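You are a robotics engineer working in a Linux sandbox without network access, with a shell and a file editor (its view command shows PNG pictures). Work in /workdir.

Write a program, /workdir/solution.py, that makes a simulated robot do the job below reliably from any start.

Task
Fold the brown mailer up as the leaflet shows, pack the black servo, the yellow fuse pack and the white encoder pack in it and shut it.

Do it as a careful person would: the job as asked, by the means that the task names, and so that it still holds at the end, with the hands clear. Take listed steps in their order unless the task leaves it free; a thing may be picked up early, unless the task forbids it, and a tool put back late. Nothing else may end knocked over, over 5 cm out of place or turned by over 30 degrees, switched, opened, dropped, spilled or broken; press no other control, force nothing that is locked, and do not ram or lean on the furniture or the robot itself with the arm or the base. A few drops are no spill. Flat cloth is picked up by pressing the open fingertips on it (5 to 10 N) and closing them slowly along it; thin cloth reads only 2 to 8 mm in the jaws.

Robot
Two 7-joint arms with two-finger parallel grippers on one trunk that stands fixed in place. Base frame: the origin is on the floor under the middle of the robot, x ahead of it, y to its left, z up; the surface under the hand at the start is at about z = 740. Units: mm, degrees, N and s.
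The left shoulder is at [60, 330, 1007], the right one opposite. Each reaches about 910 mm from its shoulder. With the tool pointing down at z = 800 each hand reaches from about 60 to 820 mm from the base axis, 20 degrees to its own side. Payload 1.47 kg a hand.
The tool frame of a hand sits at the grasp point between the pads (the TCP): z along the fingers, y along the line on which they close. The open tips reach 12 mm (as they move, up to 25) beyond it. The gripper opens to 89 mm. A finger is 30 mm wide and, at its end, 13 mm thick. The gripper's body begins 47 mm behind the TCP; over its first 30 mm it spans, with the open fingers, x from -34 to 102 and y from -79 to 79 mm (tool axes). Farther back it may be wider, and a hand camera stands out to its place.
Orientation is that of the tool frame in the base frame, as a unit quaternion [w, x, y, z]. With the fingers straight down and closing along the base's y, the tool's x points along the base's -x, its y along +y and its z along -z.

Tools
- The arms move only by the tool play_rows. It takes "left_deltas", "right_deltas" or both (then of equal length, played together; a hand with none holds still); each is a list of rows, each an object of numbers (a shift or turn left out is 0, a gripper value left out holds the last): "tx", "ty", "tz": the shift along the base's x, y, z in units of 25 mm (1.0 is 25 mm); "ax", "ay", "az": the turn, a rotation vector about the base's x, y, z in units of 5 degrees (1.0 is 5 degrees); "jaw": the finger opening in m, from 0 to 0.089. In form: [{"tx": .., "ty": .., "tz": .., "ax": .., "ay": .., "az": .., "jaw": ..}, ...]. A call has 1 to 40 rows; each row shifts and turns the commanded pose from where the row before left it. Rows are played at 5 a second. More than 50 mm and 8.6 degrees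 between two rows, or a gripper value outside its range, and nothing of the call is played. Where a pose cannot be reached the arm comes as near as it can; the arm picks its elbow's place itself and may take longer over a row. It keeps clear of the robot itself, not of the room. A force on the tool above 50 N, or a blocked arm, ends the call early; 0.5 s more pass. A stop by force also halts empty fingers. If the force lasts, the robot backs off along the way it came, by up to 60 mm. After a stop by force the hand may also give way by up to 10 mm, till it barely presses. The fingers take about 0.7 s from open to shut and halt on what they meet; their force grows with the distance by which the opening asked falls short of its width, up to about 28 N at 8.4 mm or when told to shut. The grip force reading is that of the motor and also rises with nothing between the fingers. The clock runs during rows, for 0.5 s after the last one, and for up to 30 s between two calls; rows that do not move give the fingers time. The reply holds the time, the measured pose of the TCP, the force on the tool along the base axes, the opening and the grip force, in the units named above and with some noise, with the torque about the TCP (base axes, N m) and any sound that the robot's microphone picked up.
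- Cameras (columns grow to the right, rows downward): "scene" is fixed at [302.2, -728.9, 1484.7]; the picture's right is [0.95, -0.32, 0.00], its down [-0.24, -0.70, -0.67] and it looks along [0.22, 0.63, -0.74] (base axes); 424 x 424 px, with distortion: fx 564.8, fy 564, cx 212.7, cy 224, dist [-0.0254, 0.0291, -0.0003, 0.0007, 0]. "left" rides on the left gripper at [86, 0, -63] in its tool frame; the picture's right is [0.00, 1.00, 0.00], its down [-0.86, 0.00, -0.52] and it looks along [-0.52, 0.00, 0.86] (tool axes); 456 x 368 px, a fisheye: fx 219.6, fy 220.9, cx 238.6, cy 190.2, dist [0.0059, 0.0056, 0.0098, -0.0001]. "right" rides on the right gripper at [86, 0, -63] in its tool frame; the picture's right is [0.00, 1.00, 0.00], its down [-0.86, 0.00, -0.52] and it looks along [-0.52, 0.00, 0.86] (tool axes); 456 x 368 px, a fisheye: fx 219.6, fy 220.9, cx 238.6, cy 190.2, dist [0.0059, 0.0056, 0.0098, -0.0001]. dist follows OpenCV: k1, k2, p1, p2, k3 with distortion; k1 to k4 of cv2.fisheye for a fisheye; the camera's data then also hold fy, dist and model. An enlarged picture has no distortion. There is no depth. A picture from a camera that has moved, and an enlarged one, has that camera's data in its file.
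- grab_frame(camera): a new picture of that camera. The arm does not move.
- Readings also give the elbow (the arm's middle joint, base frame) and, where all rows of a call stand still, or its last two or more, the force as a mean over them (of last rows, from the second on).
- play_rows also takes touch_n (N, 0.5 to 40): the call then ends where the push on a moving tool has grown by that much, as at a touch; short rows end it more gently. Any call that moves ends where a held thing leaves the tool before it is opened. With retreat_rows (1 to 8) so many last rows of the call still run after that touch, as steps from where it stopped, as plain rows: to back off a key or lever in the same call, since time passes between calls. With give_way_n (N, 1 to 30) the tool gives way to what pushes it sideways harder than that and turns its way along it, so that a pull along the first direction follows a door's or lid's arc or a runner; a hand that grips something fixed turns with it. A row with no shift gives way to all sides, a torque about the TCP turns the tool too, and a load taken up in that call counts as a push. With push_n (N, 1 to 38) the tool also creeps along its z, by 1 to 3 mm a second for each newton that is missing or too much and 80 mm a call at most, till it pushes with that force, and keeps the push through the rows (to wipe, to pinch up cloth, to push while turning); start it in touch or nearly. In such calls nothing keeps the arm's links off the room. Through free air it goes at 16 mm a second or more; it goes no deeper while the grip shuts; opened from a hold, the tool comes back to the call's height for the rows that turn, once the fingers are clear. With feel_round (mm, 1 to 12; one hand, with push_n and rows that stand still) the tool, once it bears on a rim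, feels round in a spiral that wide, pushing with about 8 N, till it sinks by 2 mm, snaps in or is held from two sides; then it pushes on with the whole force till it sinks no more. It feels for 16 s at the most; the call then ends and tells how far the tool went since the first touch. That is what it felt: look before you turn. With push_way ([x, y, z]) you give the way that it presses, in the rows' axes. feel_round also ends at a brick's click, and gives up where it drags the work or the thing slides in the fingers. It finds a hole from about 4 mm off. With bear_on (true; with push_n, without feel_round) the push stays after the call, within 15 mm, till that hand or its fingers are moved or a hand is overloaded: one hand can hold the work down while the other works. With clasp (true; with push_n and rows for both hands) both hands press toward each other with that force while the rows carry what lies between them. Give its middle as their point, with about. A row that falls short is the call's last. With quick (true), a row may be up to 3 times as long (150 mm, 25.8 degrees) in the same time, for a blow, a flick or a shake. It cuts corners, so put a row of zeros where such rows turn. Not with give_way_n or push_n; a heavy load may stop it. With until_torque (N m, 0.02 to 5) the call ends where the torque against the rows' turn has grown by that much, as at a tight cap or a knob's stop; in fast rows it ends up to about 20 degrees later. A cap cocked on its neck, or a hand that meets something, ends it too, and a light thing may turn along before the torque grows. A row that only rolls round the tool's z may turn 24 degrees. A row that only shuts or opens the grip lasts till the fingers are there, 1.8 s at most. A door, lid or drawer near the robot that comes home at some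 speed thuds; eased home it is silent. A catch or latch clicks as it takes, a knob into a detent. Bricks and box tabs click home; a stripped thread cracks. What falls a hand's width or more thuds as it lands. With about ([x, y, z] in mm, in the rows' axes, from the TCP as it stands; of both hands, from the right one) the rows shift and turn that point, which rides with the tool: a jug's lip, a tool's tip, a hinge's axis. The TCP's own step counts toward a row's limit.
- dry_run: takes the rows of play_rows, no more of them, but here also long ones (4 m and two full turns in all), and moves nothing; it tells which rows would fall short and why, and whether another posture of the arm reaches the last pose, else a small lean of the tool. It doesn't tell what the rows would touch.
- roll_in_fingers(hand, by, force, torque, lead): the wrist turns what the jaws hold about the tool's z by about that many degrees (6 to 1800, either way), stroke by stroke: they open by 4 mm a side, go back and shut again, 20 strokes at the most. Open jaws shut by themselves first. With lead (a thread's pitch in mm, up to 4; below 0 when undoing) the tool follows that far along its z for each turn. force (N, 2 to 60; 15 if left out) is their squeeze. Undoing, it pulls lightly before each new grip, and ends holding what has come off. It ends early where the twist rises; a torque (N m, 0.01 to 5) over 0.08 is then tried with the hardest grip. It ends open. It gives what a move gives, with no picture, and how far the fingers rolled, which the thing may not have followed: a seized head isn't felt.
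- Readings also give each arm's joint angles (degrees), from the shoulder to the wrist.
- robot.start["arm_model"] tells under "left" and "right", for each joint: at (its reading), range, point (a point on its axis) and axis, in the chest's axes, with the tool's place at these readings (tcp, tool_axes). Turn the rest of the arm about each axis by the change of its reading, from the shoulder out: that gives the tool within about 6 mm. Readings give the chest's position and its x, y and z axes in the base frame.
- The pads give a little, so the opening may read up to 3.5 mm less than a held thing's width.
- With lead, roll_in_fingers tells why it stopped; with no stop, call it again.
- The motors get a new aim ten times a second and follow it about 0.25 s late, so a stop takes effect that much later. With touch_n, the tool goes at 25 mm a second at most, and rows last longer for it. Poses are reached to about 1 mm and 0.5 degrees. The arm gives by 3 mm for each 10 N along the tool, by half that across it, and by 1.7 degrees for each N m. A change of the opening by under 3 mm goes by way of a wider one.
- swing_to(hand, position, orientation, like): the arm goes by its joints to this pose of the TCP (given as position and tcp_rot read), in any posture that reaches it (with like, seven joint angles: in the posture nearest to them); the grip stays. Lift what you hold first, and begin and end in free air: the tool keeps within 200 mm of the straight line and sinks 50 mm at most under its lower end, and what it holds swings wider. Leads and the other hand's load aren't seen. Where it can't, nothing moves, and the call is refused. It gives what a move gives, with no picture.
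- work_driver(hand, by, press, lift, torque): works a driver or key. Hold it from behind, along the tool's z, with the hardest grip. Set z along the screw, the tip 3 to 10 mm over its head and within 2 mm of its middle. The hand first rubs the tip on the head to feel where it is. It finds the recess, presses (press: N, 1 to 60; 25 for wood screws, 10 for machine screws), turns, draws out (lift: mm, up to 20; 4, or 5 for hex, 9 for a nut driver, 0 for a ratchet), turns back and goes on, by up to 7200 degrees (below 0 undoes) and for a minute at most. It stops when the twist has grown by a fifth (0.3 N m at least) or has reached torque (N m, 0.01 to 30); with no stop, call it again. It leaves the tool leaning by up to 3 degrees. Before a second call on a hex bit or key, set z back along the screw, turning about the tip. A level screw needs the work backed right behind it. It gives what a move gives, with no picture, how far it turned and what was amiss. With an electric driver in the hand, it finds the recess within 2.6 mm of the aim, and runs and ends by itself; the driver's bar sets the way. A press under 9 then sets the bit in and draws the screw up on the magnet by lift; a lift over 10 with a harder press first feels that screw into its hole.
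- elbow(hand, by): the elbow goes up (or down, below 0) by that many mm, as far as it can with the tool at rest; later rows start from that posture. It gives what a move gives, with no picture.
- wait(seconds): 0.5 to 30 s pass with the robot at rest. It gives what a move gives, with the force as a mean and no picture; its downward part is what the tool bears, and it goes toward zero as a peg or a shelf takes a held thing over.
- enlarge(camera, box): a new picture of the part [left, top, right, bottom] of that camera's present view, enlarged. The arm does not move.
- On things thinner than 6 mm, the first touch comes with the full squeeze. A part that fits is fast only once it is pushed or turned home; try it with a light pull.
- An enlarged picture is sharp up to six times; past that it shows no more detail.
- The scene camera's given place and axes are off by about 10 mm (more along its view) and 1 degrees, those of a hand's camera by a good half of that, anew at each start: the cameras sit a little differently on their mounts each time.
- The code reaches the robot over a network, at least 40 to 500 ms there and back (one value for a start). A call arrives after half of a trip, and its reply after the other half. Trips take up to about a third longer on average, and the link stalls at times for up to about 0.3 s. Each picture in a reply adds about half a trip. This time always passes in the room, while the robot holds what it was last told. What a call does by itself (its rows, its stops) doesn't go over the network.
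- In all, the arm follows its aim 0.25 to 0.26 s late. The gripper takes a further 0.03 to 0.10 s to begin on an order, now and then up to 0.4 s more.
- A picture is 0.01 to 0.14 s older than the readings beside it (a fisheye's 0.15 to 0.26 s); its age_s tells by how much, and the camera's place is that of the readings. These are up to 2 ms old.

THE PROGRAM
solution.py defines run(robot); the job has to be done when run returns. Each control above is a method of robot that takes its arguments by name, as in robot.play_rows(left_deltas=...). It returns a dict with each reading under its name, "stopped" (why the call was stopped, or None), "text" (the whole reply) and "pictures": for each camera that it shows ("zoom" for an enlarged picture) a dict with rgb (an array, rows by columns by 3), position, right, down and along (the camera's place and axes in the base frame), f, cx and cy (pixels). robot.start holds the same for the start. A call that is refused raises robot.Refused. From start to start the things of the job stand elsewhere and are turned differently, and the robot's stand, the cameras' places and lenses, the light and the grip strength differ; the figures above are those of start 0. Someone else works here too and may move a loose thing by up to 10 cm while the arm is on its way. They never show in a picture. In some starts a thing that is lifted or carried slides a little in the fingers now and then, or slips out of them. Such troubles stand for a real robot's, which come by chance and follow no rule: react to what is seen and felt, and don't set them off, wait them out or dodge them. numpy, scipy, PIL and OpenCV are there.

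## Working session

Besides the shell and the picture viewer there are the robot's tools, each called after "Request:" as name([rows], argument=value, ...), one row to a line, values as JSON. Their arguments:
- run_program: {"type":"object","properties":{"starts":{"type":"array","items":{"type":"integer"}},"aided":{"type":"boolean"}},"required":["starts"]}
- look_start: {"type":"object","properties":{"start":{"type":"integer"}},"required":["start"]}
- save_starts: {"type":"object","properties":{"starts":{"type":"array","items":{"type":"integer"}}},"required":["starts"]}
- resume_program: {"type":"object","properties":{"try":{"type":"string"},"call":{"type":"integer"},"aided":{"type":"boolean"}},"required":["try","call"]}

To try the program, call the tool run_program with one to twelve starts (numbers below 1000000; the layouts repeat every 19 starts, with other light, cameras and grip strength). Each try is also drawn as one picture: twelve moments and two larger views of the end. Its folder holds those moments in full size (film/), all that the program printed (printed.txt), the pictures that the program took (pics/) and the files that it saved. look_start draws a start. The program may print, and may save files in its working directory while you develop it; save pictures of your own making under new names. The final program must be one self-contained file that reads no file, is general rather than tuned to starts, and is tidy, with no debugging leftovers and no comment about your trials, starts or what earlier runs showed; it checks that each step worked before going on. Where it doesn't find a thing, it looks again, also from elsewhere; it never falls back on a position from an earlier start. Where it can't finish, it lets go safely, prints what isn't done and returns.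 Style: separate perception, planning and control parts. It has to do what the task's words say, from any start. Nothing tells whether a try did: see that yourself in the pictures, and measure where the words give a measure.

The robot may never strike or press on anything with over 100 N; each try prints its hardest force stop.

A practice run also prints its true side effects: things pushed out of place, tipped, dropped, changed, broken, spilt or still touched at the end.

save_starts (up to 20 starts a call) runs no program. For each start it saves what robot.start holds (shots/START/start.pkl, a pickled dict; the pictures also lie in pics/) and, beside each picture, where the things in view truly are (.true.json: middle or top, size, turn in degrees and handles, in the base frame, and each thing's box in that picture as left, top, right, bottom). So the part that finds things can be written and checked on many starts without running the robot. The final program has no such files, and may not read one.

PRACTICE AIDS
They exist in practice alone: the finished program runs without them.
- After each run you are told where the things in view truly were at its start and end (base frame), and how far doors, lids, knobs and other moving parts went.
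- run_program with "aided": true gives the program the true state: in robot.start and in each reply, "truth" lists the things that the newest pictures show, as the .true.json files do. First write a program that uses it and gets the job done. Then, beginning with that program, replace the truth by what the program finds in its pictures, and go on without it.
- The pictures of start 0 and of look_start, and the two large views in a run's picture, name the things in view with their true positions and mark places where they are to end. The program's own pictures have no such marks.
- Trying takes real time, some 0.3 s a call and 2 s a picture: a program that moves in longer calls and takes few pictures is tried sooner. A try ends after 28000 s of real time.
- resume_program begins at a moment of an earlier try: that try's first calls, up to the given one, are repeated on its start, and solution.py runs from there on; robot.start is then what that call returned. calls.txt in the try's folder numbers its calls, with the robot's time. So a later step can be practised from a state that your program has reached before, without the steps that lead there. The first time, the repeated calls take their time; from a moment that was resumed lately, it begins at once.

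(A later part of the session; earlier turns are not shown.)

Request:
run_program(starts=[124,125,126,127,128,129,130,131,132,133,134,135])

```text
start 124: the program ran to its end; ended at 1010 s after 520 calls; force stops 0; side effects: none; picture: runs/071_start124/film.png
truly, at the start (base frame, mm): brown mailer middle [439.0, -20.0, 741.0], turned -123.0 degrees; black servo middle [621.0, 246.0, 750.0], turned -92.0 degrees; brown mailer inside top [442.0, -22.0, 743.0], turned -123.0 degrees; yellow fuse pack middle [558.0, 401.0, 748.0], turned -103.0 degrees; white encoder pack middle [457.0, -241.0, 749.0], turned -17.0 degrees; brown mailer left inner wall middle [542.0, 139.0, 741.0], turned to 0.0 degrees (shut 90.0, open 0.0); brown mailer left front ear middle [426.0, 120.0, 741.0], turned to -0.0 degrees (shut 90.0, open 0.0); brown mailer right back ear middle [451.0, -159.0, 741.0], turned to 0.0 degrees (shut 90.0, open 0.0); brown mailer left wall top middle [523.0, 110.0, 741.0], turned to 0.0 degrees (shut 90.0, open 0.0); brown mailer right outer wall middle [373.0, -120.0, 741.0], turned to -0.0 degrees (shut 90.0, open 0.0); brown mailer right wall top middle [354.0, -149.0, 741.0], turned to 0.0 degrees (shut 90.0, open 0.0); brown mailer back wall middle [513.0, -68.0, 741.0], turned to -0.0 degrees (shut 90.0, open 0.0); brown mailer left outer wall middle [504.0, 81.0, 741.0], turned to -0.0 degrees (shut 90.0, open 0.0); brown mailer right lid wing middle [531.0, -199.0, 741.0], turned to 0.0 degrees (shut 90.0, open 0.0); brown mailer right inner wall middle [336.0, -178.0, 741.0], turned to 0.0 degrees (shut 90.0, open 0.0); brown mailer lid middle [585.0, -115.0, 741.0], turned to -0.0 degrees (shut 90.0, open 0.0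)
truly, at the end (base frame, mm): brown mailer right wall top middle [469.0, -109.0, 805.0], turned to 84.6 degrees (shut 90.0, open 0.0); brown mailer left wall top middle [463.0, 61.0, 805.0], turned to 83.1 degrees (shut 90.0, open 0.0); brown mailer right front ear middle [436.0, -110.0, 773.0], turned to 89.5 degrees (shut 90.0, open 0.0); brown mailer left front ear middle [430.0, 60.0, 773.0], turned to 89.5 degrees (shut 90.0, open 0.0); brown mailer right lid wing middle [473.0, -101.0, 779.0], turned to 89.0 degrees (shut 90.0, open 0.0); brown mailer right outer wall middle [469.0, -113.0, 773.0], turned to 89.6 degrees (shut 90.0, open 0.0); brown mailer right inner wall middle [469.0, -105.0, 774.0], turned to 94.7 degrees (shut 90.0, open 0.0); brown mailer left outer wall middle [463.0, 64.0, 773.0], turned to 89.6 degrees (shut 90.0, open 0.0); brown mailer left lid wing middle [469.0, 51.0, 779.0], turned to 95.1 degrees (shut 90.0, open 0.0); brown mailer left inner wall middle [463.0, 57.0, 774.0], turned to 96.2 degrees (shut 90.0, open 0.0); brown mailer lid middle [470.0, -24.0, 803.0], turned to 94.7 degrees (shut 90.0, open 0.0); brown mailer front wall middle [408.0, -26.0, 773.0], turned to 86.8 degrees (shut 90.0, open 0.0); brown mailer tuck flap middle [414.0, -26.0, 773.0], turned to 84.4 degrees (shut 90.0, open 0.0); brown mailer back wall middle [524.0, -22.0, 773.0], turned to 87.3 degrees (shut 90.0, open 0.0)
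truly, parts that move: brown mailer left inner wall turns from 90 (shut) to 0 (open) degrees: 0 at the start, -0.4 to 107.8 on the way, 96.2 at the end; brown mailer left front ear turns from 90 (shut) to 0 (open) degrees: -0 at the start, -39.2 to 164.2 on the way, 89.5 at the end; brown mailer right back ear turns from 90 (shut) to 0 (open) degrees: 0 at the start, 0 to 161.3 on the way, 89.5 at the end; brown mailer left wall top turns from 90 (shut) to 0 (open) degrees: 0 at the start, -0.3 to 98.1 on the way, 83.1 at the end; brown mailer right outer wall turns from 90 (shut) to 0 (open) degrees: -0 at the start, -0.1 to 90.4 on the way, 89.6 at the end; brown mailer right wall top turns from 90 (shut) to 0 (open) degrees: 0 at the start, 0 to 98.7 on the way, 84.6 at the end; brown mailer back wall turns from 90 (shut) to 0 (open) degrees: -0 at the start, -0 to 87.3 on the way, 87.3 at the end; brown mailer left outer wall turns from 90 (shut) to 0 (open) degrees: -0 at the start, -0.1 to 90.5 on the way, 89.6 at the end
Setback while trying to fold the left ears in: a finger met something beside the left front ear
Setback while trying to pack the yellow fuse pack: stopped in row 33 (left hand): the held thing left the tool; the commanded pose is now the measured one
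The mailer is folded, packed and shut.

start 125: the program ran to its end; ended at 816 s after 417 calls; force stops 0; side effects: none; picture: runs/071_start125/film.png
truly, at the start (base frame, mm): brown mailer middle [412.0, -31.0, 741.0], turned -97.0 degrees; black servo middle [370.0, 215.0, 750.0], turned 97.0 degrees; brown mailer inside top [416.0, -32.0, 743.0], turned -97.0 degrees; yellow fuse pack middle [469.0, 246.0, 748.0], turned 25.0 degrees; white encoder pack middle [479.0, -317.0, 749.0], turned 18.0 degrees; brown mailer left inner wall middle [436.0, 156.0, 741.0], turned to 0.0 degrees (shut 90.0, open 0.0); brown mailer left wall top middle [432.0, 122.0, 741.0], turned to 0.0 degrees (shut 90.0, open 0.0); brown mailer left outer wall middle [427.0, 88.0, 741.0], turned to -0.0 degrees (shut 90.0, open 0.0); brown mailer left front ear middle [340.0, 89.0, 741.0], turned to -0.0 degrees (shut 90.0, open 0.0); brown mailer left back ear middle [512.0, 67.0, 741.0], turned to 0.0 degrees (shut 90.0, open 0.0); brown mailer right back ear middle [484.0, -151.0, 741.0], turned to 0.0 degrees (shut 90.0, open 0.0); brown mailer right outer wall middle [396.0, -150.0, 741.0], turned to -0.0 degrees (shut 90.0, open 0.0); brown mailer right wall top middle [392.0, -185.0, 741.0], turned to 0.0 degrees (shut 90.0, open 0.0); brown mailer right inner wall middle [388.0, -219.0, 741.0], turned to 0.0 degrees (shut 90.0, open 0.0); brown mailer back wall middle [499.0, -43.0, 741.0], turned to -0.0 degrees (shut 90.0, open 0.0); brown mailer right lid wing middle [572.0, -153.0, 741.0], turned to 0.0 degrees (shut 90.0, open 0.0)
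truly, at the end (base frame, mm): brown mailer middle [471.0, 0.0, 741.0], turned -87.0 degrees; brown mailer right wall top middle [476.0, -85.0, 805.0], turned to 85.3 degrees (shut 90.0, open 0.0); brown mailer left wall top middle [466.0, 86.0, 805.0], turned to 84.8 degrees (shut 90.0, open 0.0); brown mailer right front ear middle [443.0, -87.0, 773.0], turned to 89.5 degrees (shut 90.0, open 0.0); brown mailer left front ear middle [432.0, 83.0, 773.0], turned to 89.5 degrees (shut 90.0, open 0.0); brown mailer right lid wing middle [479.0, -76.0, 781.0], turned to 89.5 degrees (shut 90.0, open 0.0); brown mailer left lid wing middle [470.0, 76.0, 781.0], turned to 93.9 degrees (shut 90.0, open 0.0); brown mailer right outer wall middle [476.0, -88.0, 773.0], turned to 89.6 degrees (shut 90.0, open 0.0); brown mailer left outer wall middle [465.0, 89.0, 773.0], turned to 89.6 degrees (shut 90.0, open 0.0); brown mailer right inner wall middle [476.0, -81.0, 774.0], turned to 94.0 degrees (shut 90.0, open 0.0); brown mailer left inner wall middle [466.0, 82.0, 774.0], turned to 94.5 degrees (shut 90.0, open 0.0); brown mailer lid middle [475.0, 1.0, 804.0], turned to 92.5 degrees (shut 90.0, open 0.0); brown mailer tuck flap middle [419.0, -3.0, 776.0], turned to 86.5 degrees (shut 90.0, open 0.0); brown mailer front wall middle [413.0, -3.0, 773.0], turned to 86.7 degrees (shut 90.0, open 0.0); brown mailer back wall middle [528.0, 4.0, 773.0], turned to 88.0 degrees (shut 90.0, open 0.0); mailer leaflet middle [803.0, -53.0, 873.0], turned -92.0 degrees
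truly, parts that move: brown mailer left inner wall turns from 90 (shut) to 0 (open) degrees: 0 at the start, -0.4 to 109.2 on the way, 94.5 at the end; brown mailer left wall top turns from 90 (shut) to 0 (open) degrees: 0 at the start, -0.3 to 98.2 on the way, 84.8 at the end; brown mailer left outer wall turns from 90 (shut) to 0 (open) degrees: -0 at the start, -0.2 to 90.5 on the way, 89.6 at the end; brown mailer left front ear turns from 90 (shut) to 0 (open) degrees: -0 at the start, -32.5 to 164.8 on the way, 89.5 at the end; brown mailer left back ear turns from 90 (shut) to 0 (open) degrees: 0 at the start, -1.1 to 167.1 on the way, 89.5 at the end; brown mailer right back ear turns from 90 (shut) to 0 (open) degrees: 0 at the start, -0.1 to 165 on the way, 89.6 at the end; brown mailer right outer wall turns from 90 (shut) to 0 (open) degrees: -0 at the start, -0.1 to 90.4 on the way, 89.6 at the end; brown mailer right wall top turns from 90 (shut) to 0 (open) degrees: 0 at the start, 0 to 98.3 on the way, 85.3 at the end
The mailer is folded, packed and shut.

start 126: the program ran to its end; ended at 918 s after 441 calls; force stops 0; side effects: none; picture: runs/071_start126/film.png
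truly, at the start (base frame, mm): brown mailer middle [560.0, -87.0, 741.0], turned -64.0 degrees; black servo middle [602.0, 128.0, 750.0], turned -3.0 degrees; brown mailer inside top [564.0, -86.0, 743.0], turned -64.0 degrees; yellow fuse pack middle [512.0, 193.0, 748.0], turned 55.0 degrees; white encoder pack middle [553.0, -337.0, 749.0], turned 104.0 degrees; brown mailer right front ear middle [530.0, -224.0, 741.0], turned to -0.0 degrees (shut 90.0, open 0.0); brown mailer front wall middle [481.0, -125.0, 741.0], turned to 0.0 degrees (shut 90.0, open 0.0); brown mailer right outer wall middle [612.0, -195.0, 741.0], turned to -0.0 degrees (shut 90.0, open 0.0); brown mailer right wall top middle [627.0, -227.0, 741.0], turned to 0.0 degrees (shut 90.0, open 0.0); brown mailer left inner wall middle [478.0, 83.0, 741.0], turned to 0.0 degrees (shut 90.0, open 0.0); brown mailer right inner wall middle [642.0, -258.0, 741.0], turned to 0.0 degrees (shut 90.0, open 0.0); brown mailer left wall top middle [493.0, 52.0, 741.0], turned to 0.0 degrees (shut 90.0, open 0.0); brown mailer left outer wall middle [508.0, 21.0, 741.0], turned to -0.0 degrees (shut 90.0, open 0.0); brown mailer left front ear middle [434.0, -26.0, 741.0], turned to -0.0 degrees (shut 90.0, open 0.0); brown mailer right back ear middle [686.0, -149.0, 741.0], turned to 0.0 degrees (shut 90.0, open 0.0); brown mailer left back ear middle [590.0, 49.0, 741.0], turned to 0.0 degrees (shut 90.0, open 0.0)
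truly, at the end (base frame, mm): brown mailer right wall top middle [484.0, -87.0, 805.0], turned to 86.3 degrees (shut 90.0, open 0.0); brown mailer left wall top middle [483.0, 84.0, 805.0], turned to 84.3 degrees (shut 90.0, open 0.0); brown mailer right front ear middle [450.0, -87.0, 773.0], turned to 89.5 degrees (shut 90.0, open 0.0); brown mailer left front ear middle [450.0, 84.0, 773.0], turned to 89.5 degrees (shut 90.0, open 0.0); brown mailer right lid wing middle [484.0, -78.0, 779.0], turned to 90.4 degrees (shut 90.0, open 0.0); brown mailer right outer wall middle [484.0, -90.0, 773.0], turned to 89.6 degrees (shut 90.0, open 0.0); brown mailer left lid wing middle [484.0, 74.0, 779.0], turned to 92.8 degrees (shut 90.0, open 0.0); brown mailer right inner wall middle [484.0, -83.0, 774.0], turned to 93.1 degrees (shut 90.0, open 0.0); brown mailer left outer wall middle [483.0, 87.0, 773.0], turned to 89.6 degrees (shut 90.0, open 0.0); brown mailer left inner wall middle [483.0, 80.0, 774.0], turned to 95.0 degrees (shut 90.0, open 0.0); brown mailer lid middle [484.0, -1.0, 803.0], turned to 90.8 degrees (shut 90.0, open 0.0); brown mailer front wall middle [425.0, -2.0, 773.0], turned to 86.2 degrees (shut 90.0, open 0.0); brown mailer tuck flap middle [429.0, -2.0, 773.0], turned to 88.7 degrees (shut 90.0, open 0.0); brown mailer back wall middle [539.0, -1.0, 773.0], turned to 91.2 degrees (shut 90.0, open 0.0)
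truly, parts that move: brown mailer right front ear turns from 90 (shut) to 0 (open) degrees: -0 at the start, -27.5 to 159.1 on the way, 89.5 at the end; brown mailer front wall turns from 90 (shut) to 0 (open) degrees: 0 at the start, 0 to 146.3 on the way, 86.2 at the end; brown mailer right outer wall turns from 90 (shut) to 0 (open) degrees: -0 at the start, -0 to 90.4 on the way, 89.6 at the end; brown mailer right wall top turns from 90 (shut) to 0 (open) degrees: 0 at the start, 0 to 98.9 on the way, 86.3 at the end; brown mailer left inner wall turns from 90 (shut) to 0 (open) degrees: 0 at the start, 0 to 109.6 on the way, 95 at the end; brown mailer right inner wall turns from 90 (shut) to 0 (open) degrees: 0 at the start, 0 to 109.1 on the way, 93.1 at the end; brown mailer left wall top turns from 90 (shut) to 0 (open) degrees: 0 at the start, -0.2 to 98.3 on the way, 84.3 at the end; brown mailer left outer wall turns from 90 (shut) to 0 (open) degrees: -0 at the start, -0.1 to 90.6 on the way, 89.6 at the end
The mailer is folded, packed and shut.

start 127: the program ran to its end; ended at 862 s after 406 calls; force stops 0; side effects: none; picture: runs/071_start127/film.png
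truly, at the start (base frame, mm): brown mailer middle [391.0, 11.0, 741.0], turned -100.0 degrees; black servo middle [578.0, 263.0, 750.0], turned -94.0 degrees; brown mailer inside top [395.0, 10.0, 743.0], turned -100.0 degrees; yellow fuse pack middle [431.0, 362.0, 748.0], turned 58.0 degrees; white encoder pack middle [469.0, -354.0, 749.0], turned 88.0 degrees; brown mailer left inner wall middle [425.0, 197.0, 741.0], turned to 0.0 degrees (shut 90.0, open 0.0); brown mailer right back ear middle [457.0, -113.0, 741.0], turned to 0.0 degrees (shut 90.0, open 0.0); brown mailer right wall top middle [363.0, -141.0, 741.0], turned to 0.0 degrees (shut 90.0, open 0.0); brown mailer right inner wall middle [357.0, -175.0, 741.0], turned to 0.0 degrees (shut 90.0, open 0.0); brown mailer left wall top middle [419.0, 163.0, 741.0], turned to 0.0 degrees (shut 90.0, open 0.0); brown mailer right outer wall middle [370.0, -107.0, 741.0], turned to -0.0 degrees (shut 90.0, open 0.0); brown mailer right lid wing middle [545.0, -119.0, 741.0], turned to 0.0 degrees (shut 90.0, open 0.0); brown mailer left outer wall middle [412.0, 129.0, 741.0], turned to -0.0 degrees (shut 90.0, open 0.0); brown mailer left back ear middle [496.0, 104.0, 741.0], turned to 0.0 degrees (shut 90.0, open 0.0); brown mailer back wall middle [478.0, -5.0, 741.0], turned to -0.0 degrees (shut 90.0, open 0.0); brown mailer right front ear middle [286.0, -82.0, 741.0], turned to -0.0 degrees (shut 90.0, open 0.0)
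truly, at the end (base frame, mm): brown mailer middle [468.0, -22.0, 741.0], turned -89.0 degrees; brown mailer right wall top middle [469.0, -108.0, 805.0], turned to 85.5 degrees (shut 90.0, open 0.0); brown mailer left wall top middle [468.0, 63.0, 805.0], turned to 85.3 degrees (shut 90.0, open 0.0); brown mailer right front ear middle [435.0, -108.0, 773.0], turned to 89.5 degrees (shut 90.0, open 0.0); brown mailer left front ear middle [434.0, 62.0, 773.0], turned to 89.5 degrees (shut 90.0, open 0.0); brown mailer right lid wing middle [473.0, -99.0, 780.0], turned to 91.7 degrees (shut 90.0, open 0.0); brown mailer left lid wing middle [471.0, 54.0, 780.0], turned to 92.8 degrees (shut 90.0, open 0.0); brown mailer right outer wall middle [469.0, -111.0, 773.0], turned to 89.5 degrees (shut 90.0, open 0.0); brown mailer left outer wall middle [467.0, 66.0, 773.0], turned to 89.5 degrees (shut 90.0, open 0.0); brown mailer right inner wall middle [469.0, -104.0, 774.0], turned to 93.8 degrees (shut 90.0, open 0.0); brown mailer left inner wall middle [468.0, 59.0, 774.0], turned to 94.1 degrees (shut 90.0, open 0.0); brown mailer lid middle [472.0, -22.0, 803.0], turned to 93.1 degrees (shut 90.0, open 0.0); brown mailer tuck flap middle [416.0, -23.0, 774.0], turned to 86.0 degrees (shut 90.0, open 0.0); brown mailer front wall middle [410.0, -23.0, 773.0], turned to 85.6 degrees (shut 90.0, open 0.0); brown mailer back wall middle [526.0, -22.0, 773.0], turned to 88.3 degrees (shut 90.0, open 0.0)
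truly, parts that move: brown mailer left inner wall turns from 90 (shut) to 0 (open) degrees: 0 at the start, 0 to 109.3 on the way, 94.1 at the end; brown mailer right back ear turns from 90 (shut) to 0 (open) degrees: 0 at the start, 0 to 164.3 on the way, 89.5 at the end; brown mailer right wall top turns from 90 (shut) to 0 (open) degrees: 0 at the start, 0 to 97.9 on the way, 85.5 at the end; brown mailer right inner wall turns from 90 (shut) to 0 (open) degrees: 0 at the start, 0 to 109.1 on the way, 93.8 at the end; brown mailer left wall top turns from 90 (shut) to 0 (open) degrees: 0 at the start, -0.2 to 98.1 on the way, 85.3 at the end; brown mailer right outer wall turns from 90 (shut) to 0 (open) degrees: -0 at the start, -0.1 to 90.5 on the way, 89.5 at the end; brown mailer right lid wing turns from 90 (shut) to 0 (open) degrees: 0 at the start, 0 to 163.8 on the way, 91.7 at the end; brown mailer left outer wall turns from 90 (shut) to 0 (open) degrees: -0 at the start, -0 to 90.6 on the way, 89.5 at the end
Setback while trying to pack the black servo: the black servo isn't in the fingers
The mailer is folded, packed and shut.

start 128: the program ran to its end; ended at 909 s after 429 calls; force stops 0; side effects: none; picture: runs/071_start128/film.png
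truly, at the start (base frame, mm): brown mailer middle [421.0, -145.0, 741.0], turned -71.0 degrees; black servo middle [416.0, 158.0, 750.0], turned -179.0 degrees; brown mailer inside top [425.0, -143.0, 743.0], turned -71.0 degrees; yellow fuse pack middle [335.0, 174.0, 748.0], turned 59.0 degrees; white encoder pack middle [438.0, -420.0, 749.0], turned -81.0 degrees; brown mailer right inner wall middle [482.0, -324.0, 741.0], turned to 0.0 degrees (shut 90.0, open 0.0); brown mailer right wall top middle [471.0, -291.0, 741.0], turned to 0.0 degrees (shut 90.0, open 0.0); brown mailer right outer wall middle [460.0, -258.0, 741.0], turned to -0.0 degrees (shut 90.0, open 0.0); brown mailer right front ear middle [375.0, -277.0, 741.0], turned to -0.0 degrees (shut 90.0, open 0.0); brown mailer right back ear middle [539.0, -221.0, 741.0], turned to 0.0 degrees (shut 90.0, open 0.0); brown mailer left inner wall middle [361.0, 34.0, 741.0], turned to 0.0 degrees (shut 90.0, open 0.0); brown mailer left back ear middle [468.0, -13.0, 741.0], turned to 0.0 degrees (shut 90.0, open 0.0); brown mailer left wall top middle [372.0, 2.0, 741.0], turned to 0.0 degrees (shut 90.0, open 0.0); brown mailer left lid wing middle [555.0, 6.0, 741.0], turned to 0.0 degrees (shut 90.0, open 0.0); brown mailer left outer wall middle [383.0, -31.0, 741.0], turned to -0.0 degrees (shut 90.0, open 0.0); brown mailer front wall middle [338.0, -173.0, 741.0], turned to 0.0 degrees (shut 90.0, open 0.0)
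truly, at the end (base frame, mm): brown mailer right wall top middle [473.0, -110.0, 805.0], turned to 85.2 degrees (shut 90.0, open 0.0); brown mailer left wall top middle [468.0, 61.0, 805.0], turned to 81.1 degrees (shut 90.0, open 0.0); brown mailer right front ear middle [439.0, -111.0, 774.0], turned to 89.5 degrees (shut 90.0, open 0.0); brown mailer left front ear middle [434.0, 60.0, 774.0], turned to 89.5 degrees (shut 90.0, open 0.0); brown mailer right lid wing middle [477.0, -101.0, 780.0], turned to 90.5 degrees (shut 90.0, open 0.0); brown mailer right outer wall middle [473.0, -113.0, 773.0], turned to 89.5 degrees (shut 90.0, open 0.0); brown mailer right inner wall middle [473.0, -106.0, 774.0], turned to 94.1 degrees (shut 90.0, open 0.0); brown mailer left lid wing middle [472.0, 51.0, 780.0], turned to 93.7 degrees (shut 90.0, open 0.0); brown mailer left outer wall middle [468.0, 64.0, 773.0], turned to 89.6 degrees (shut 90.0, open 0.0); brown mailer left inner wall middle [468.0, 57.0, 775.0], turned to 98.2 degrees (shut 90.0, open 0.0); brown mailer lid middle [474.0, -24.0, 803.0], turned to 93.1 degrees (shut 90.0, open 0.0); brown mailer tuck flap middle [418.0, -26.0, 773.0], turned to 86.0 degrees (shut 90.0, open 0.0); brown mailer front wall middle [412.0, -26.0, 773.0], turned to 85.1 degrees (shut 90.0, open 0.0); brown mailer back wall middle [528.0, -23.0, 773.0], turned to 88.4 degrees (shut 90.0, open 0.0)
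truly, parts that move: brown mailer right inner wall turns from 90 (shut) to 0 (open) degrees: 0 at the start, 0 to 109.1 on the way, 94.1 at the end; brown mailer right wall top turns from 90 (shut) to 0 (open) degrees: 0 at the start, 0 to 98.3 on the way, 85.2 at the end; brown mailer right outer wall turns from 90 (shut) to 0 (open) degrees: -0 at the start, -0.1 to 90.4 on the way, 89.5 at the end; brown mailer right front ear turns from 90 (shut) to 0 (open) degrees: -0 at the start, -24.8 to 165.6 on the way, 89.5 at the end; brown mailer right back ear turns from 90 (shut) to 0 (open) degrees: 0 at the start, -1.1 to 159.9 on the way, 89.5 at the end; brown mailer left inner wall turns from 90 (shut) to 0 (open) degrees: 0 at the start, -0.4 to 109.2 on the way, 98.2 at the end; brown mailer left back ear turns from 90 (shut) to 0 (open) degrees: 0 at the start, -7.1 to 167.1 on the way, 89.5 at the end; brown mailer left wall top turns from 90 (shut) to 0 (open) degrees: 0 at the start, -0.3 to 97.7 on the way, 81.1 at the end
The mailer is folded, packed and shut.

start 129: the program ran to its end; ended at 853 s after 441 calls; force stops 0; side effects: none; picture: runs/071_start129/film.png
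truly, at the start (base frame, mm): brown mailer middle [501.0, -184.0, 741.0], turned -61.0 degrees; black servo middle [593.0, 147.0, 750.0], turned -179.0 degrees; brown mailer inside top [504.0, -182.0, 743.0], turned -61.0 degrees; yellow fuse pack middle [769.0, 83.0, 748.0], turned 81.0 degrees; white encoder pack middle [490.0, -406.0, 749.0], turned -22.0 degrees; brown mailer left inner wall middle [409.0, -18.0, 741.0], turned to 0.0 degrees (shut 90.0, open 0.0); brown mailer left wall top middle [426.0, -48.0, 741.0], turned to 0.0 degrees (shut 90.0, open 0.0); brown mailer front wall middle [424.0, -226.0, 741.0], turned to 0.0 degrees (shut 90.0, open 0.0); brown mailer left back ear middle [523.0, -45.0, 741.0], turned to 0.0 degrees (shut 90.0, open 0.0); brown mailer left outer wall middle [442.0, -79.0, 741.0], turned to -0.0 degrees (shut 90.0, open 0.0); brown mailer left front ear middle [372.0, -130.0, 741.0], turned to -0.0 degrees (shut 90.0, open 0.0); brown mailer left lid wing middle [605.0, -11.0, 741.0], turned to 0.0 degrees (shut 90.0, open 0.0); brown mailer right front ear middle [478.0, -322.0, 741.0], turned to -0.0 degrees (shut 90.0, open 0.0); brown mailer right outer wall middle [559.0, -289.0, 741.0], turned to -0.0 degrees (shut 90.0, open 0.0); brown mailer right wall top middle [576.0, -319.0, 741.0], turned to 0.0 degrees (shut 90.0, open 0.0); brown mailer back wall middle [578.0, -141.0, 741.0], turned to -0.0 degrees (shut 90.0, open 0.0)
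truly, at the end (base frame, mm): brown mailer middle [476.0, -53.0, 741.0], turned -86.0 degrees; brown mailer left wall top middle [470.0, 32.0, 805.0], turned to 84.5 degrees (shut 90.0, open 0.0); brown mailer right wall top middle [483.0, -138.0, 805.0], turned to 83.8 degrees (shut 90.0, open 0.0); brown mailer right front ear middle [448.0, -141.0, 774.0], turned to 89.5 degrees (shut 90.0, open 0.0); brown mailer left front ear middle [435.0, 29.0, 774.0], turned to 89.5 degrees (shut 90.0, open 0.0); brown mailer left lid wing middle [474.0, 23.0, 780.0], turned to 92.9 degrees (shut 90.0, open 0.0); brown mailer right lid wing middle [486.0, -130.0, 780.0], turned to 90.8 degrees (shut 90.0, open 0.0); brown mailer left outer wall middle [469.0, 35.0, 773.0], turned to 89.6 degrees (shut 90.0, open 0.0); brown mailer right outer wall middle [483.0, -142.0, 773.0], turned to 89.6 degrees (shut 90.0, open 0.0); brown mailer left inner wall middle [470.0, 28.0, 774.0], turned to 94.8 degrees (shut 90.0, open 0.0); brown mailer right inner wall middle [482.0, -135.0, 774.0], turned to 95.6 degrees (shut 90.0, open 0.0); brown mailer lid middle [480.0, -53.0, 803.0], turned to 93.0 degrees (shut 90.0, open 0.0); brown mailer tuck flap middle [424.0, -57.0, 774.0], turned to 85.9 degrees (shut 90.0, open 0.0); brown mailer front wall middle [417.0, -58.0, 773.0], turned to 84.4 degrees (shut 90.0, open 0.0); brown mailer back wall middle [533.0, -49.0, 773.0], turned to 88.1 degrees (shut 90.0, open 0.0)
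truly, parts that move: brown mailer left inner wall turns from 90 (shut) to 0 (open) degrees: 0 at the start, 0 to 109 on the way, 94.8 at the end; brown mailer left wall top turns from 90 (shut) to 0 (open) degrees: 0 at the start, -0.2 to 98.1 on the way, 84.5 at the end; brown mailer front wall turns from 90 (shut) to 0 (open) degrees: 0 at the start, 0 to 144.4 on the way, 84.4 at the end; brown mailer left back ear turns from 90 (shut) to 0 (open) degrees: 0 at the start, -1.3 to 166.2 on the way, 89.5 at the end; brown mailer left outer wall turns from 90 (shut) to 0 (open) degrees: -0 at the start, -0 to 90.7 on the way, 89.6 at the end; brown mailer left front ear turns from 90 (shut) to 0 (open) degrees: -0 at the start, -21.9 to 166.2 on the way, 89.5 at the end; brown mailer left lid wing turns from 90 (shut) to 0 (open) degrees: 0 at the start, 0 to 164.3 on the way, 92.9 at the end; brown mailer right front ear turns from 90 (shut) to 0 (open) degrees: -0 at the start, -21.9 to 166 on the way, 89.5 at the end
Setback while trying to pack the yellow fuse pack: the yellow fuse pack isn't in the fingers
The mailer is folded, packed and shut.

start 130: the program ran to its end; ended at 1016 s after 494 calls; force stops 0; side effects: none; picture: runs/071_start130/film.png
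truly, at the start (base frame, mm): brown mailer middle [470.0, -2.0, 741.0], turned -73.0 degrees; black servo middle [423.0, 255.0, 750.0], turned -151.0 degrees; brown mailer inside top [474.0, -1.0, 743.0], turned -73.0 degrees; yellow fuse pack middle [505.0, 242.0, 748.0], turned 174.0 degrees; white encoder pack middle [513.0, -372.0, 749.0], turned 179.0 degrees; brown mailer left inner wall middle [413.0, 179.0, 741.0], turned to 0.0 degrees (shut 90.0, open 0.0); brown mailer left wall top middle [424.0, 146.0, 741.0], turned to 0.0 degrees (shut 90.0, open 0.0); brown mailer left outer wall middle [434.0, 113.0, 741.0], turned to -0.0 degrees (shut 90.0, open 0.0); brown mailer right inner wall middle [527.0, -182.0, 741.0], turned to 0.0 degrees (shut 90.0, open 0.0); brown mailer left back ear middle [520.0, 129.0, 741.0], turned to 0.0 degrees (shut 90.0, open 0.0); brown mailer right wall top middle [516.0, -150.0, 741.0], turned to 0.0 degrees (shut 90.0, open 0.0); brown mailer left front ear middle [354.0, 77.0, 741.0], turned to -0.0 degrees (shut 90.0, open 0.0); brown mailer right outer wall middle [506.0, -116.0, 741.0], turned to -0.0 degrees (shut 90.0, open 0.0); brown mailer left lid wing middle [607.0, 146.0, 741.0], turned to 0.0 degrees (shut 90.0, open 0.0); brown mailer right back ear middle [586.0, -81.0, 741.0], turned to 0.0 degrees (shut 90.0, open 0.0); brown mailer right front ear middle [420.0, -133.0, 741.0], turned to -0.0 degrees (shut 90.0, open 0.0)
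truly, at the end (base frame, mm): brown mailer right wall top middle [464.0, -107.0, 805.0], turned to 83.4 degrees (shut 90.0, open 0.0); brown mailer left wall top middle [463.0, 64.0, 805.0], turned to 84.2 degrees (shut 90.0, open 0.0); brown mailer right front ear middle [431.0, -107.0, 773.0], turned to 89.5 degrees (shut 90.0, open 0.0); brown mailer left front ear middle [430.0, 63.0, 773.0], turned to 89.7 degrees (shut 90.0, open 0.0); brown mailer right lid wing middle [466.0, -99.0, 780.0], turned to 89.0 degrees (shut 90.0, open 0.0); brown mailer right outer wall middle [464.0, -110.0, 773.0], turned to 89.6 degrees (shut 90.0, open 0.0); brown mailer right inner wall middle [464.0, -103.0, 774.0], turned to 95.9 degrees (shut 90.0, open 0.0); brown mailer left lid wing middle [465.0, 54.0, 780.0], turned to 93.6 degrees (shut 90.0, open 0.0); brown mailer left outer wall middle [463.0, 67.0, 773.0], turned to 89.6 degrees (shut 90.0, open 0.0); brown mailer left inner wall middle [463.0, 60.0, 774.0], turned to 95.1 degrees (shut 90.0, open 0.0); brown mailer lid middle [465.0, -21.0, 803.0], turned to 91.4 degrees (shut 90.0, open 0.0); brown mailer tuck flap middle [410.0, -22.0, 774.0], turned to 88.0 degrees (shut 90.0, open 0.0); brown mailer front wall middle [405.0, -22.0, 773.0], turned to 87.0 degrees (shut 90.0, open 0.0); brown mailer back wall middle [520.0, -21.0, 773.0], turned to 90.0 degrees (shut 90.0, open 0.0)
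truly, parts that move: brown mailer left inner wall turns from 90 (shut) to 0 (open) degrees: 0 at the start, 0 to 108.4 on the way, 95.1 at the end; brown mailer left wall top turns from 90 (shut) to 0 (open) degrees: 0 at the start, -0.3 to 98.3 on the way, 84.2 at the end; brown mailer left outer wall turns from 90 (shut) to 0 (open) degrees: -0 at the start, -0.1 to 90.5 on the way, 89.6 at the end; brown mailer right inner wall turns from 90 (shut) to 0 (open) degrees: 0 at the start, -0.2 to 109.2 on the way, 95.9 at the end; brown mailer left back ear turns from 90 (shut) to 0 (open) degrees: 0 at the start, -1.3 to 165.2 on the way, 89.5 at the end; brown mailer right wall top turns from 90 (shut) to 0 (open) degrees: 0 at the start, 0 to 99 on the way, 83.4 at the end; brown mailer left front ear turns from 90 (shut) to 0 (open) degrees: -0 at the start, -34.9 to 164.6 on the way, 89.7 at the end; brown mailer right outer wall turns from 90 (shut) to 0 (open) degrees: -0 at the start, -0.1 to 90.5 on the way, 89.6 at the end
Setback while trying to make room for the blank: the black servo isn't in the fingers
The attempt to shut the lid didn't take.
The mailer is folded, packed and shut.

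start 131: the program ran to its end; ended at 888 s after 417 calls; force stops 0; side effects: none; picture: runs/071_start131/film.png
truly, at the start (base frame, mm): brown mailer middle [549.0, 28.0, 741.0], turned -75.0 degrees; black servo middle [609.0, 293.0, 750.0], turned -54.0 degrees; brown mailer inside top [553.0, 29.0, 743.0], turned -75.0 degrees; yellow fuse pack middle [627.0, 204.0, 748.0], turned -6.0 degrees; white encoder pack middle [585.0, -264.0, 749.0], turned -19.0 degrees; brown mailer right front ear middle [495.0, -101.0, 741.0], turned to -0.0 degrees (shut 90.0, open 0.0); brown mailer right outer wall middle [581.0, -88.0, 741.0], turned to -0.0 degrees (shut 90.0, open 0.0); brown mailer right wall top middle [590.0, -121.0, 741.0], turned to 0.0 degrees (shut 90.0, open 0.0); brown mailer right inner wall middle [599.0, -154.0, 741.0], turned to 0.0 degrees (shut 90.0, open 0.0); brown mailer front wall middle [464.0, 5.0, 741.0], turned to 0.0 degrees (shut 90.0, open 0.0); brown mailer right back ear middle [662.0, -55.0, 741.0], turned to 0.0 degrees (shut 90.0, open 0.0); brown mailer left inner wall middle [499.0, 210.0, 741.0], turned to 0.0 degrees (shut 90.0, open 0.0); brown mailer left wall top middle [508.0, 177.0, 741.0], turned to 0.0 degrees (shut 90.0, open 0.0); brown mailer left front ear middle [436.0, 111.0, 741.0], turned to -0.0 degrees (shut 90.0, open 0.0); brown mailer left outer wall middle [517.0, 144.0, 741.0], turned to -0.0 degrees (shut 90.0, open 0.0); brown mailer back wall middle [634.0, 51.0, 741.0], turned to -0.0 degrees (shut 90.0, open 0.0)
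truly, at the end (base frame, mm): brown mailer middle [483.0, -26.0, 741.0], turned -86.0 degrees; brown mailer right wall top middle [489.0, -111.0, 805.0], turned to 81.6 degrees (shut 90.0, open 0.0); brown mailer left wall top middle [477.0, 59.0, 805.0], turned to 81.5 degrees (shut 90.0, open 0.0); brown mailer right front ear middle [455.0, -114.0, 774.0], turned to 89.5 degrees (shut 90.0, open 0.0); brown mailer left front ear middle [443.0, 56.0, 774.0], turned to 89.5 degrees (shut 90.0, open 0.0); brown mailer right lid wing middle [493.0, -103.0, 780.0], turned to 89.7 degrees (shut 90.0, open 0.0); brown mailer left lid wing middle [482.0, 50.0, 780.0], turned to 92.8 degrees (shut 90.0, open 0.0); brown mailer right outer wall middle [490.0, -115.0, 773.0], turned to 89.6 degrees (shut 90.0, open 0.0); brown mailer left outer wall middle [477.0, 62.0, 773.0], turned to 89.6 degrees (shut 90.0, open 0.0); brown mailer right inner wall middle [489.0, -107.0, 775.0], turned to 97.7 degrees (shut 90.0, open 0.0); brown mailer left inner wall middle [477.0, 55.0, 775.0], turned to 97.8 degrees (shut 90.0, open 0.0); brown mailer lid middle [487.0, -26.0, 803.0], turned to 93.8 degrees (shut 90.0, open 0.0); brown mailer tuck flap middle [431.0, -30.0, 774.0], turned to 85.2 degrees (shut 90.0, open 0.0); brown mailer front wall middle [424.0, -31.0, 773.0], turned to 84.9 degrees (shut 90.0, open 0.0); brown mailer back wall middle [541.0, -22.0, 773.0], turned to 87.5 degrees (shut 90.0, open 0.0)
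truly, parts that move: brown mailer right front ear turns from 90 (shut) to 0 (open) degrees: -0 at the start, -20.1 to 162.1 on the way, 89.5 at the end; brown mailer right outer wall turns from 90 (shut) to 0 (open) degrees: -0 at the start, -0 to 90.5 on the way, 89.6 at the end; brown mailer right wall top turns from 90 (shut) to 0 (open) degrees: 0 at the start, 0 to 94.7 on the way, 81.6 at the end; brown mailer right inner wall turns from 90 (shut) to 0 (open) degrees: 0 at the start, 0 to 109.1 on the way, 97.7 at the end; brown mailer front wall turns from 90 (shut) to 0 (open) degrees: 0 at the start, 0 to 143.7 on the way, 84.9 at the end; brown mailer right back ear turns from 90 (shut) to 0 (open) degrees: 0 at the start, 0 to 159.3 on the way, 89.5 at the end; brown mailer left inner wall turns from 90 (shut) to 0 (open) degrees: 0 at the start, 0 to 109.3 on the way, 97.8 at the end; brown mailer left wall top turns from 90 (shut) to 0 (open) degrees: 0 at the start, -0.3 to 94.1 on the way, 81.5 at the end
Setback while trying to pack the white encoder pack: a finger met something beside the white encoder pack
The mailer is folded, packed and shut.

start 132: the program ran to its end; ended at 901 s after 458 calls; force stops 0; side effects: none; picture: runs/071_start132/film.png
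truly, at the start (base frame, mm): brown mailer middle [527.0, -149.0, 741.0], turned -127.0 degrees; black servo middle [447.0, 171.0, 750.0], turned 180.0 degrees; brown mailer inside top [530.0, -151.0, 743.0], turned -127.0 degrees; yellow fuse pack middle [659.0, 92.0, 748.0], turned 120.0 degrees; white encoder pack middle [472.0, -446.0, 749.0], turned 170.0 degrees; brown mailer right back ear middle [530.0, -289.0, 741.0], turned to 0.0 degrees (shut 90.0, open 0.0); brown mailer right lid wing middle [606.0, -334.0, 741.0], turned to 0.0 degrees (shut 90.0, open 0.0); brown mailer left front ear middle [524.0, -9.0, 741.0], turned to -0.0 degrees (shut 90.0, open 0.0); brown mailer right outer wall middle [455.0, -245.0, 741.0], turned to -0.0 degrees (shut 90.0, open 0.0); brown mailer back wall middle [597.0, -202.0, 741.0], turned to -0.0 degrees (shut 90.0, open 0.0); brown mailer right wall top middle [434.0, -273.0, 741.0], turned to 0.0 degrees (shut 90.0, open 0.0); brown mailer lid middle [666.0, -254.0, 741.0], turned to -0.0 degrees (shut 90.0, open 0.0); brown mailer right inner wall middle [413.0, -300.0, 741.0], turned to 0.0 degrees (shut 90.0, open 0.0); brown mailer front wall middle [457.0, -96.0, 741.0], turned to 0.0 degrees (shut 90.0, open 0.0); brown mailer left outer wall middle [599.0, -53.0, 741.0], turned to -0.0 degrees (shut 90.0, open 0.0); brown mailer left wall top middle [620.0, -25.0, 741.0], turned to 0.0 degrees (shut 90.0, open 0.0)
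truly, at the end (base frame, mm): brown mailer right wall top middle [451.0, -96.0, 805.0], turned to 81.7 degrees (shut 90.0, open 0.0); brown mailer left wall top middle [453.0, 74.0, 805.0], turned to 81.2 degrees (shut 90.0, open 0.0); brown mailer right front ear middle [418.0, -96.0, 773.0], turned to 89.5 degrees (shut 90.0, open 0.0); brown mailer left front ear middle [420.0, 74.0, 773.0], turned to 89.5 degrees (shut 90.0, open 0.0); brown mailer right lid wing middle [456.0, -87.0, 780.0], turned to 92.1 degrees (shut 90.0, open 0.0); brown mailer right outer wall middle [451.0, -100.0, 773.0], turned to 89.6 degrees (shut 90.0, open 0.0); brown mailer right inner wall middle [451.0, -92.0, 775.0], turned to 97.6 degrees (shut 90.0, open 0.0); brown mailer left lid wing middle [458.0, 64.0, 780.0], turned to 94.4 degrees (shut 90.0, open 0.0); brown mailer left outer wall middle [453.0, 78.0, 773.0], turned to 89.6 degrees (shut 90.0, open 0.0); brown mailer left inner wall middle [453.0, 70.0, 775.0], turned to 98.1 degrees (shut 90.0, open 0.0); brown mailer lid middle [457.0, -11.0, 803.0], turned to 93.9 degrees (shut 90.0, open 0.0); brown mailer tuck flap middle [400.0, -10.0, 774.0], turned to 85.1 degrees (shut 90.0, open 0.0); brown mailer front wall middle [394.0, -10.0, 773.0], turned to 86.6 degrees (shut 90.0, open 0.0); brown mailer back wall middle [510.0, -12.0, 773.0], turned to 87.1 degrees (shut 90.0, open 0.0)
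truly, parts that move: brown mailer right back ear turns from 90 (shut) to 0 (open) degrees: 0 at the start, 0 to 160.5 on the way, 89.5 at the end; brown mailer right lid wing turns from 90 (shut) to 0 (open) degrees: 0 at the start, 0 to 162.9 on the way, 92.1 at the end; brown mailer left front ear turns from 90 (shut) to 0 (open) degrees: -0 at the start, -30.1 to 162.9 on the way, 89.5 at the end; brown mailer right outer wall turns from 90 (shut) to 0 (open) degrees: -0 at the start, -0.1 to 90.4 on the way, 89.6 at the end; brown mailer back wall turns from 90 (shut) to 0 (open) degrees: -0 at the start, -0 to 87.5 on the way, 87.1 at the end; brown mailer right wall top turns from 90 (shut) to 0 (open) degrees: 0 at the start, 0 to 98.7 on the way, 81.7 at the end; brown mailer lid turns from 90 (shut) to 0 (open) degrees: -0 at the start, -1 to 93.9 on the way, 93.9 at the end; brown mailer right inner wall turns from 90 (shut) to 0 (open) degrees: 0 at the start, 0 to 109 on the way, 97.6 at the end
The mailer is folded, packed and shut.

start 133: the program ran to its end; ended at 989 s after 435 calls; force stops 0; side effects: none; picture: runs/071_start133/film.png
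truly, at the start (base frame, mm): brown mailer middle [356.0, -134.0, 741.0], turned -90.0 degrees; black servo middle [473.0, 146.0, 750.0], turned -175.0 degrees; brown mailer inside top [360.0, -134.0, 743.0], turned -90.0 degrees; yellow fuse pack middle [428.0, 229.0, 748.0], turned -87.0 degrees; white encoder pack middle [274.0, -335.0, 749.0], turned 87.0 degrees; brown mailer right back ear middle [444.0, -243.0, 741.0], turned to 0.0 degrees (shut 90.0, open 0.0); brown mailer right wall top middle [357.0, -289.0, 741.0], turned to 0.0 degrees (shut 90.0, open 0.0); brown mailer right lid wing middle [532.0, -233.0, 741.0], turned to 0.0 degrees (shut 90.0, open 0.0); brown mailer right outer wall middle [357.0, -254.0, 741.0], turned to -0.0 degrees (shut 90.0, open 0.0); brown mailer right inner wall middle [358.0, -323.0, 741.0], turned to 0.0 degrees (shut 90.0, open 0.0); brown mailer left inner wall middle [354.0, 55.0, 741.0], turned to 0.0 degrees (shut 90.0, open 0.0); brown mailer back wall middle [444.0, -133.0, 741.0], turned to -0.0 degrees (shut 90.0, open 0.0); brown mailer left wall top middle [355.0, 21.0, 741.0], turned to 0.0 degrees (shut 90.0, open 0.0); brown mailer left back ear middle [442.0, -23.0, 741.0], turned to 0.0 degrees (shut 90.0, open 0.0); brown mailer lid middle [530.0, -132.0, 741.0], turned to -0.0 degrees (shut 90.0, open 0.0); brown mailer left lid wing middle [530.0, -32.0, 741.0], turned to 0.0 degrees (shut 90.0, open 0.0)
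truly, at the end (base frame, mm): brown mailer middle [460.0, -19.0, 741.0], turned -90.0 degrees; brown mailer left wall top middle [460.0, 66.0, 805.0], turned to 83.3 degrees (shut 90.0, open 0.0); brown mailer right wall top middle [460.0, -104.0, 805.0], turned to 85.1 degrees (shut 90.0, open 0.0); brown mailer right front ear middle [426.0, -104.0, 773.0], turned to 89.5 degrees (shut 90.0, open 0.0); brown mailer left front ear middle [427.0, 66.0, 773.0], turned to 89.5 degrees (shut 90.0, open 0.0); brown mailer left lid wing middle [464.0, 57.0, 781.0], turned to 92.9 degrees (shut 90.0, open 0.0); brown mailer right lid wing middle [464.0, -96.0, 781.0], turned to 90.7 degrees (shut 90.0, open 0.0); brown mailer left outer wall middle [460.0, 69.0, 773.0], turned to 89.6 degrees (shut 90.0, open 0.0); brown mailer right outer wall middle [460.0, -108.0, 773.0], turned to 89.5 degrees (shut 90.0, open 0.0); brown mailer left inner wall middle [460.0, 62.0, 774.0], turned to 96.0 degrees (shut 90.0, open 0.0); brown mailer right inner wall middle [460.0, -101.0, 774.0], turned to 94.2 degrees (shut 90.0, open 0.0); brown mailer lid middle [464.0, -19.0, 804.0], turned to 92.8 degrees (shut 90.0, open 0.0); brown mailer tuck flap middle [408.0, -19.0, 776.0], turned to 86.1 degrees (shut 90.0, open 0.0); brown mailer front wall middle [401.0, -19.0, 773.0], turned to 86.0 degrees (shut 90.0, open 0.0); brown mailer back wall middle [518.0, -19.0, 773.0], turned to 87.5 degrees (shut 90.0, open 0.0); mailer leaflet middle [800.0, -126.0, 873.0], turned -90.0 degrees
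truly, parts that move: brown mailer right back ear turns from 90 (shut) to 0 (open) degrees: 0 at the start, 0 to 158.5 on the way, 89.5 at the end; brown mailer right wall top turns from 90 (shut) to 0 (open) degrees: 0 at the start, 0 to 98.3 on the way, 85.1 at the end; brown mailer right lid wing turns from 90 (shut) to 0 (open) degrees: 0 at the start, 0 to 161.1 on the way, 90.7 at the end; brown mailer right outer wall turns from 90 (shut) to 0 (open) degrees: -0 at the start, -0.1 to 90.4 on the way, 89.5 at the end; brown mailer right inner wall turns from 90 (shut) to 0 (open) degrees: 0 at the start, -0.2 to 109.1 on the way, 94.2 at the end; brown mailer left inner wall turns from 90 (shut) to 0 (open) degrees: 0 at the start, 0 to 109.1 on the way, 96 at the end; brown mailer back wall turns from 90 (shut) to 0 (open) degrees: -0 at the start, -0 to 87.5 on the way, 87.5 at the end; brown mailer left wall top turns from 90 (shut) to 0 (open) degrees: 0 at the start, -0.2 to 98.2 on the way, 83.3 at the end
The mailer is folded, packed and shut.

start 134: the program ran to its end; ended at 804 s after 387 calls; force stops 0; side effects: none; picture: runs/071_start134/film.png
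truly, at the start (base frame, mm): brown mailer middle [542.0, -58.0, 741.0], turned -60.0 degrees; black servo middle [568.0, 365.0, 750.0], turned -113.0 degrees; brown mailer inside top [546.0, -56.0, 743.0], turned -60.0 degrees; yellow fuse pack middle [611.0, 239.0, 748.0], turned 115.0 degrees; white encoder pack middle [464.0, -270.0, 749.0], turned -50.0 degrees; brown mailer right wall top middle [620.0, -192.0, 741.0], turned to 0.0 degrees (shut 90.0, open 0.0); brown mailer right outer wall middle [602.0, -162.0, 741.0], turned to -0.0 degrees (shut 90.0, open 0.0); brown mailer right front ear middle [522.0, -196.0, 741.0], turned to -0.0 degrees (shut 90.0, open 0.0); brown mailer right inner wall middle [637.0, -222.0, 741.0], turned to 0.0 degrees (shut 90.0, open 0.0); brown mailer right back ear middle [673.0, -110.0, 741.0], turned to 0.0 degrees (shut 90.0, open 0.0); brown mailer front wall middle [467.0, -102.0, 741.0], turned to 0.0 degrees (shut 90.0, open 0.0); brown mailer back wall middle [619.0, -14.0, 741.0], turned to -0.0 degrees (shut 90.0, open 0.0); brown mailer left inner wall middle [448.0, 106.0, 741.0], turned to 0.0 degrees (shut 90.0, open 0.0); brown mailer right lid wing middle [744.0, -57.0, 741.0], turned to 0.0 degrees (shut 90.0, open 0.0); brown mailer left wall top middle [465.0, 76.0, 741.0], turned to 0.0 degrees (shut 90.0, open 0.0); brown mailer left back ear middle [563.0, 81.0, 741.0], turned to 0.0 degrees (shut 90.0, open 0.0)
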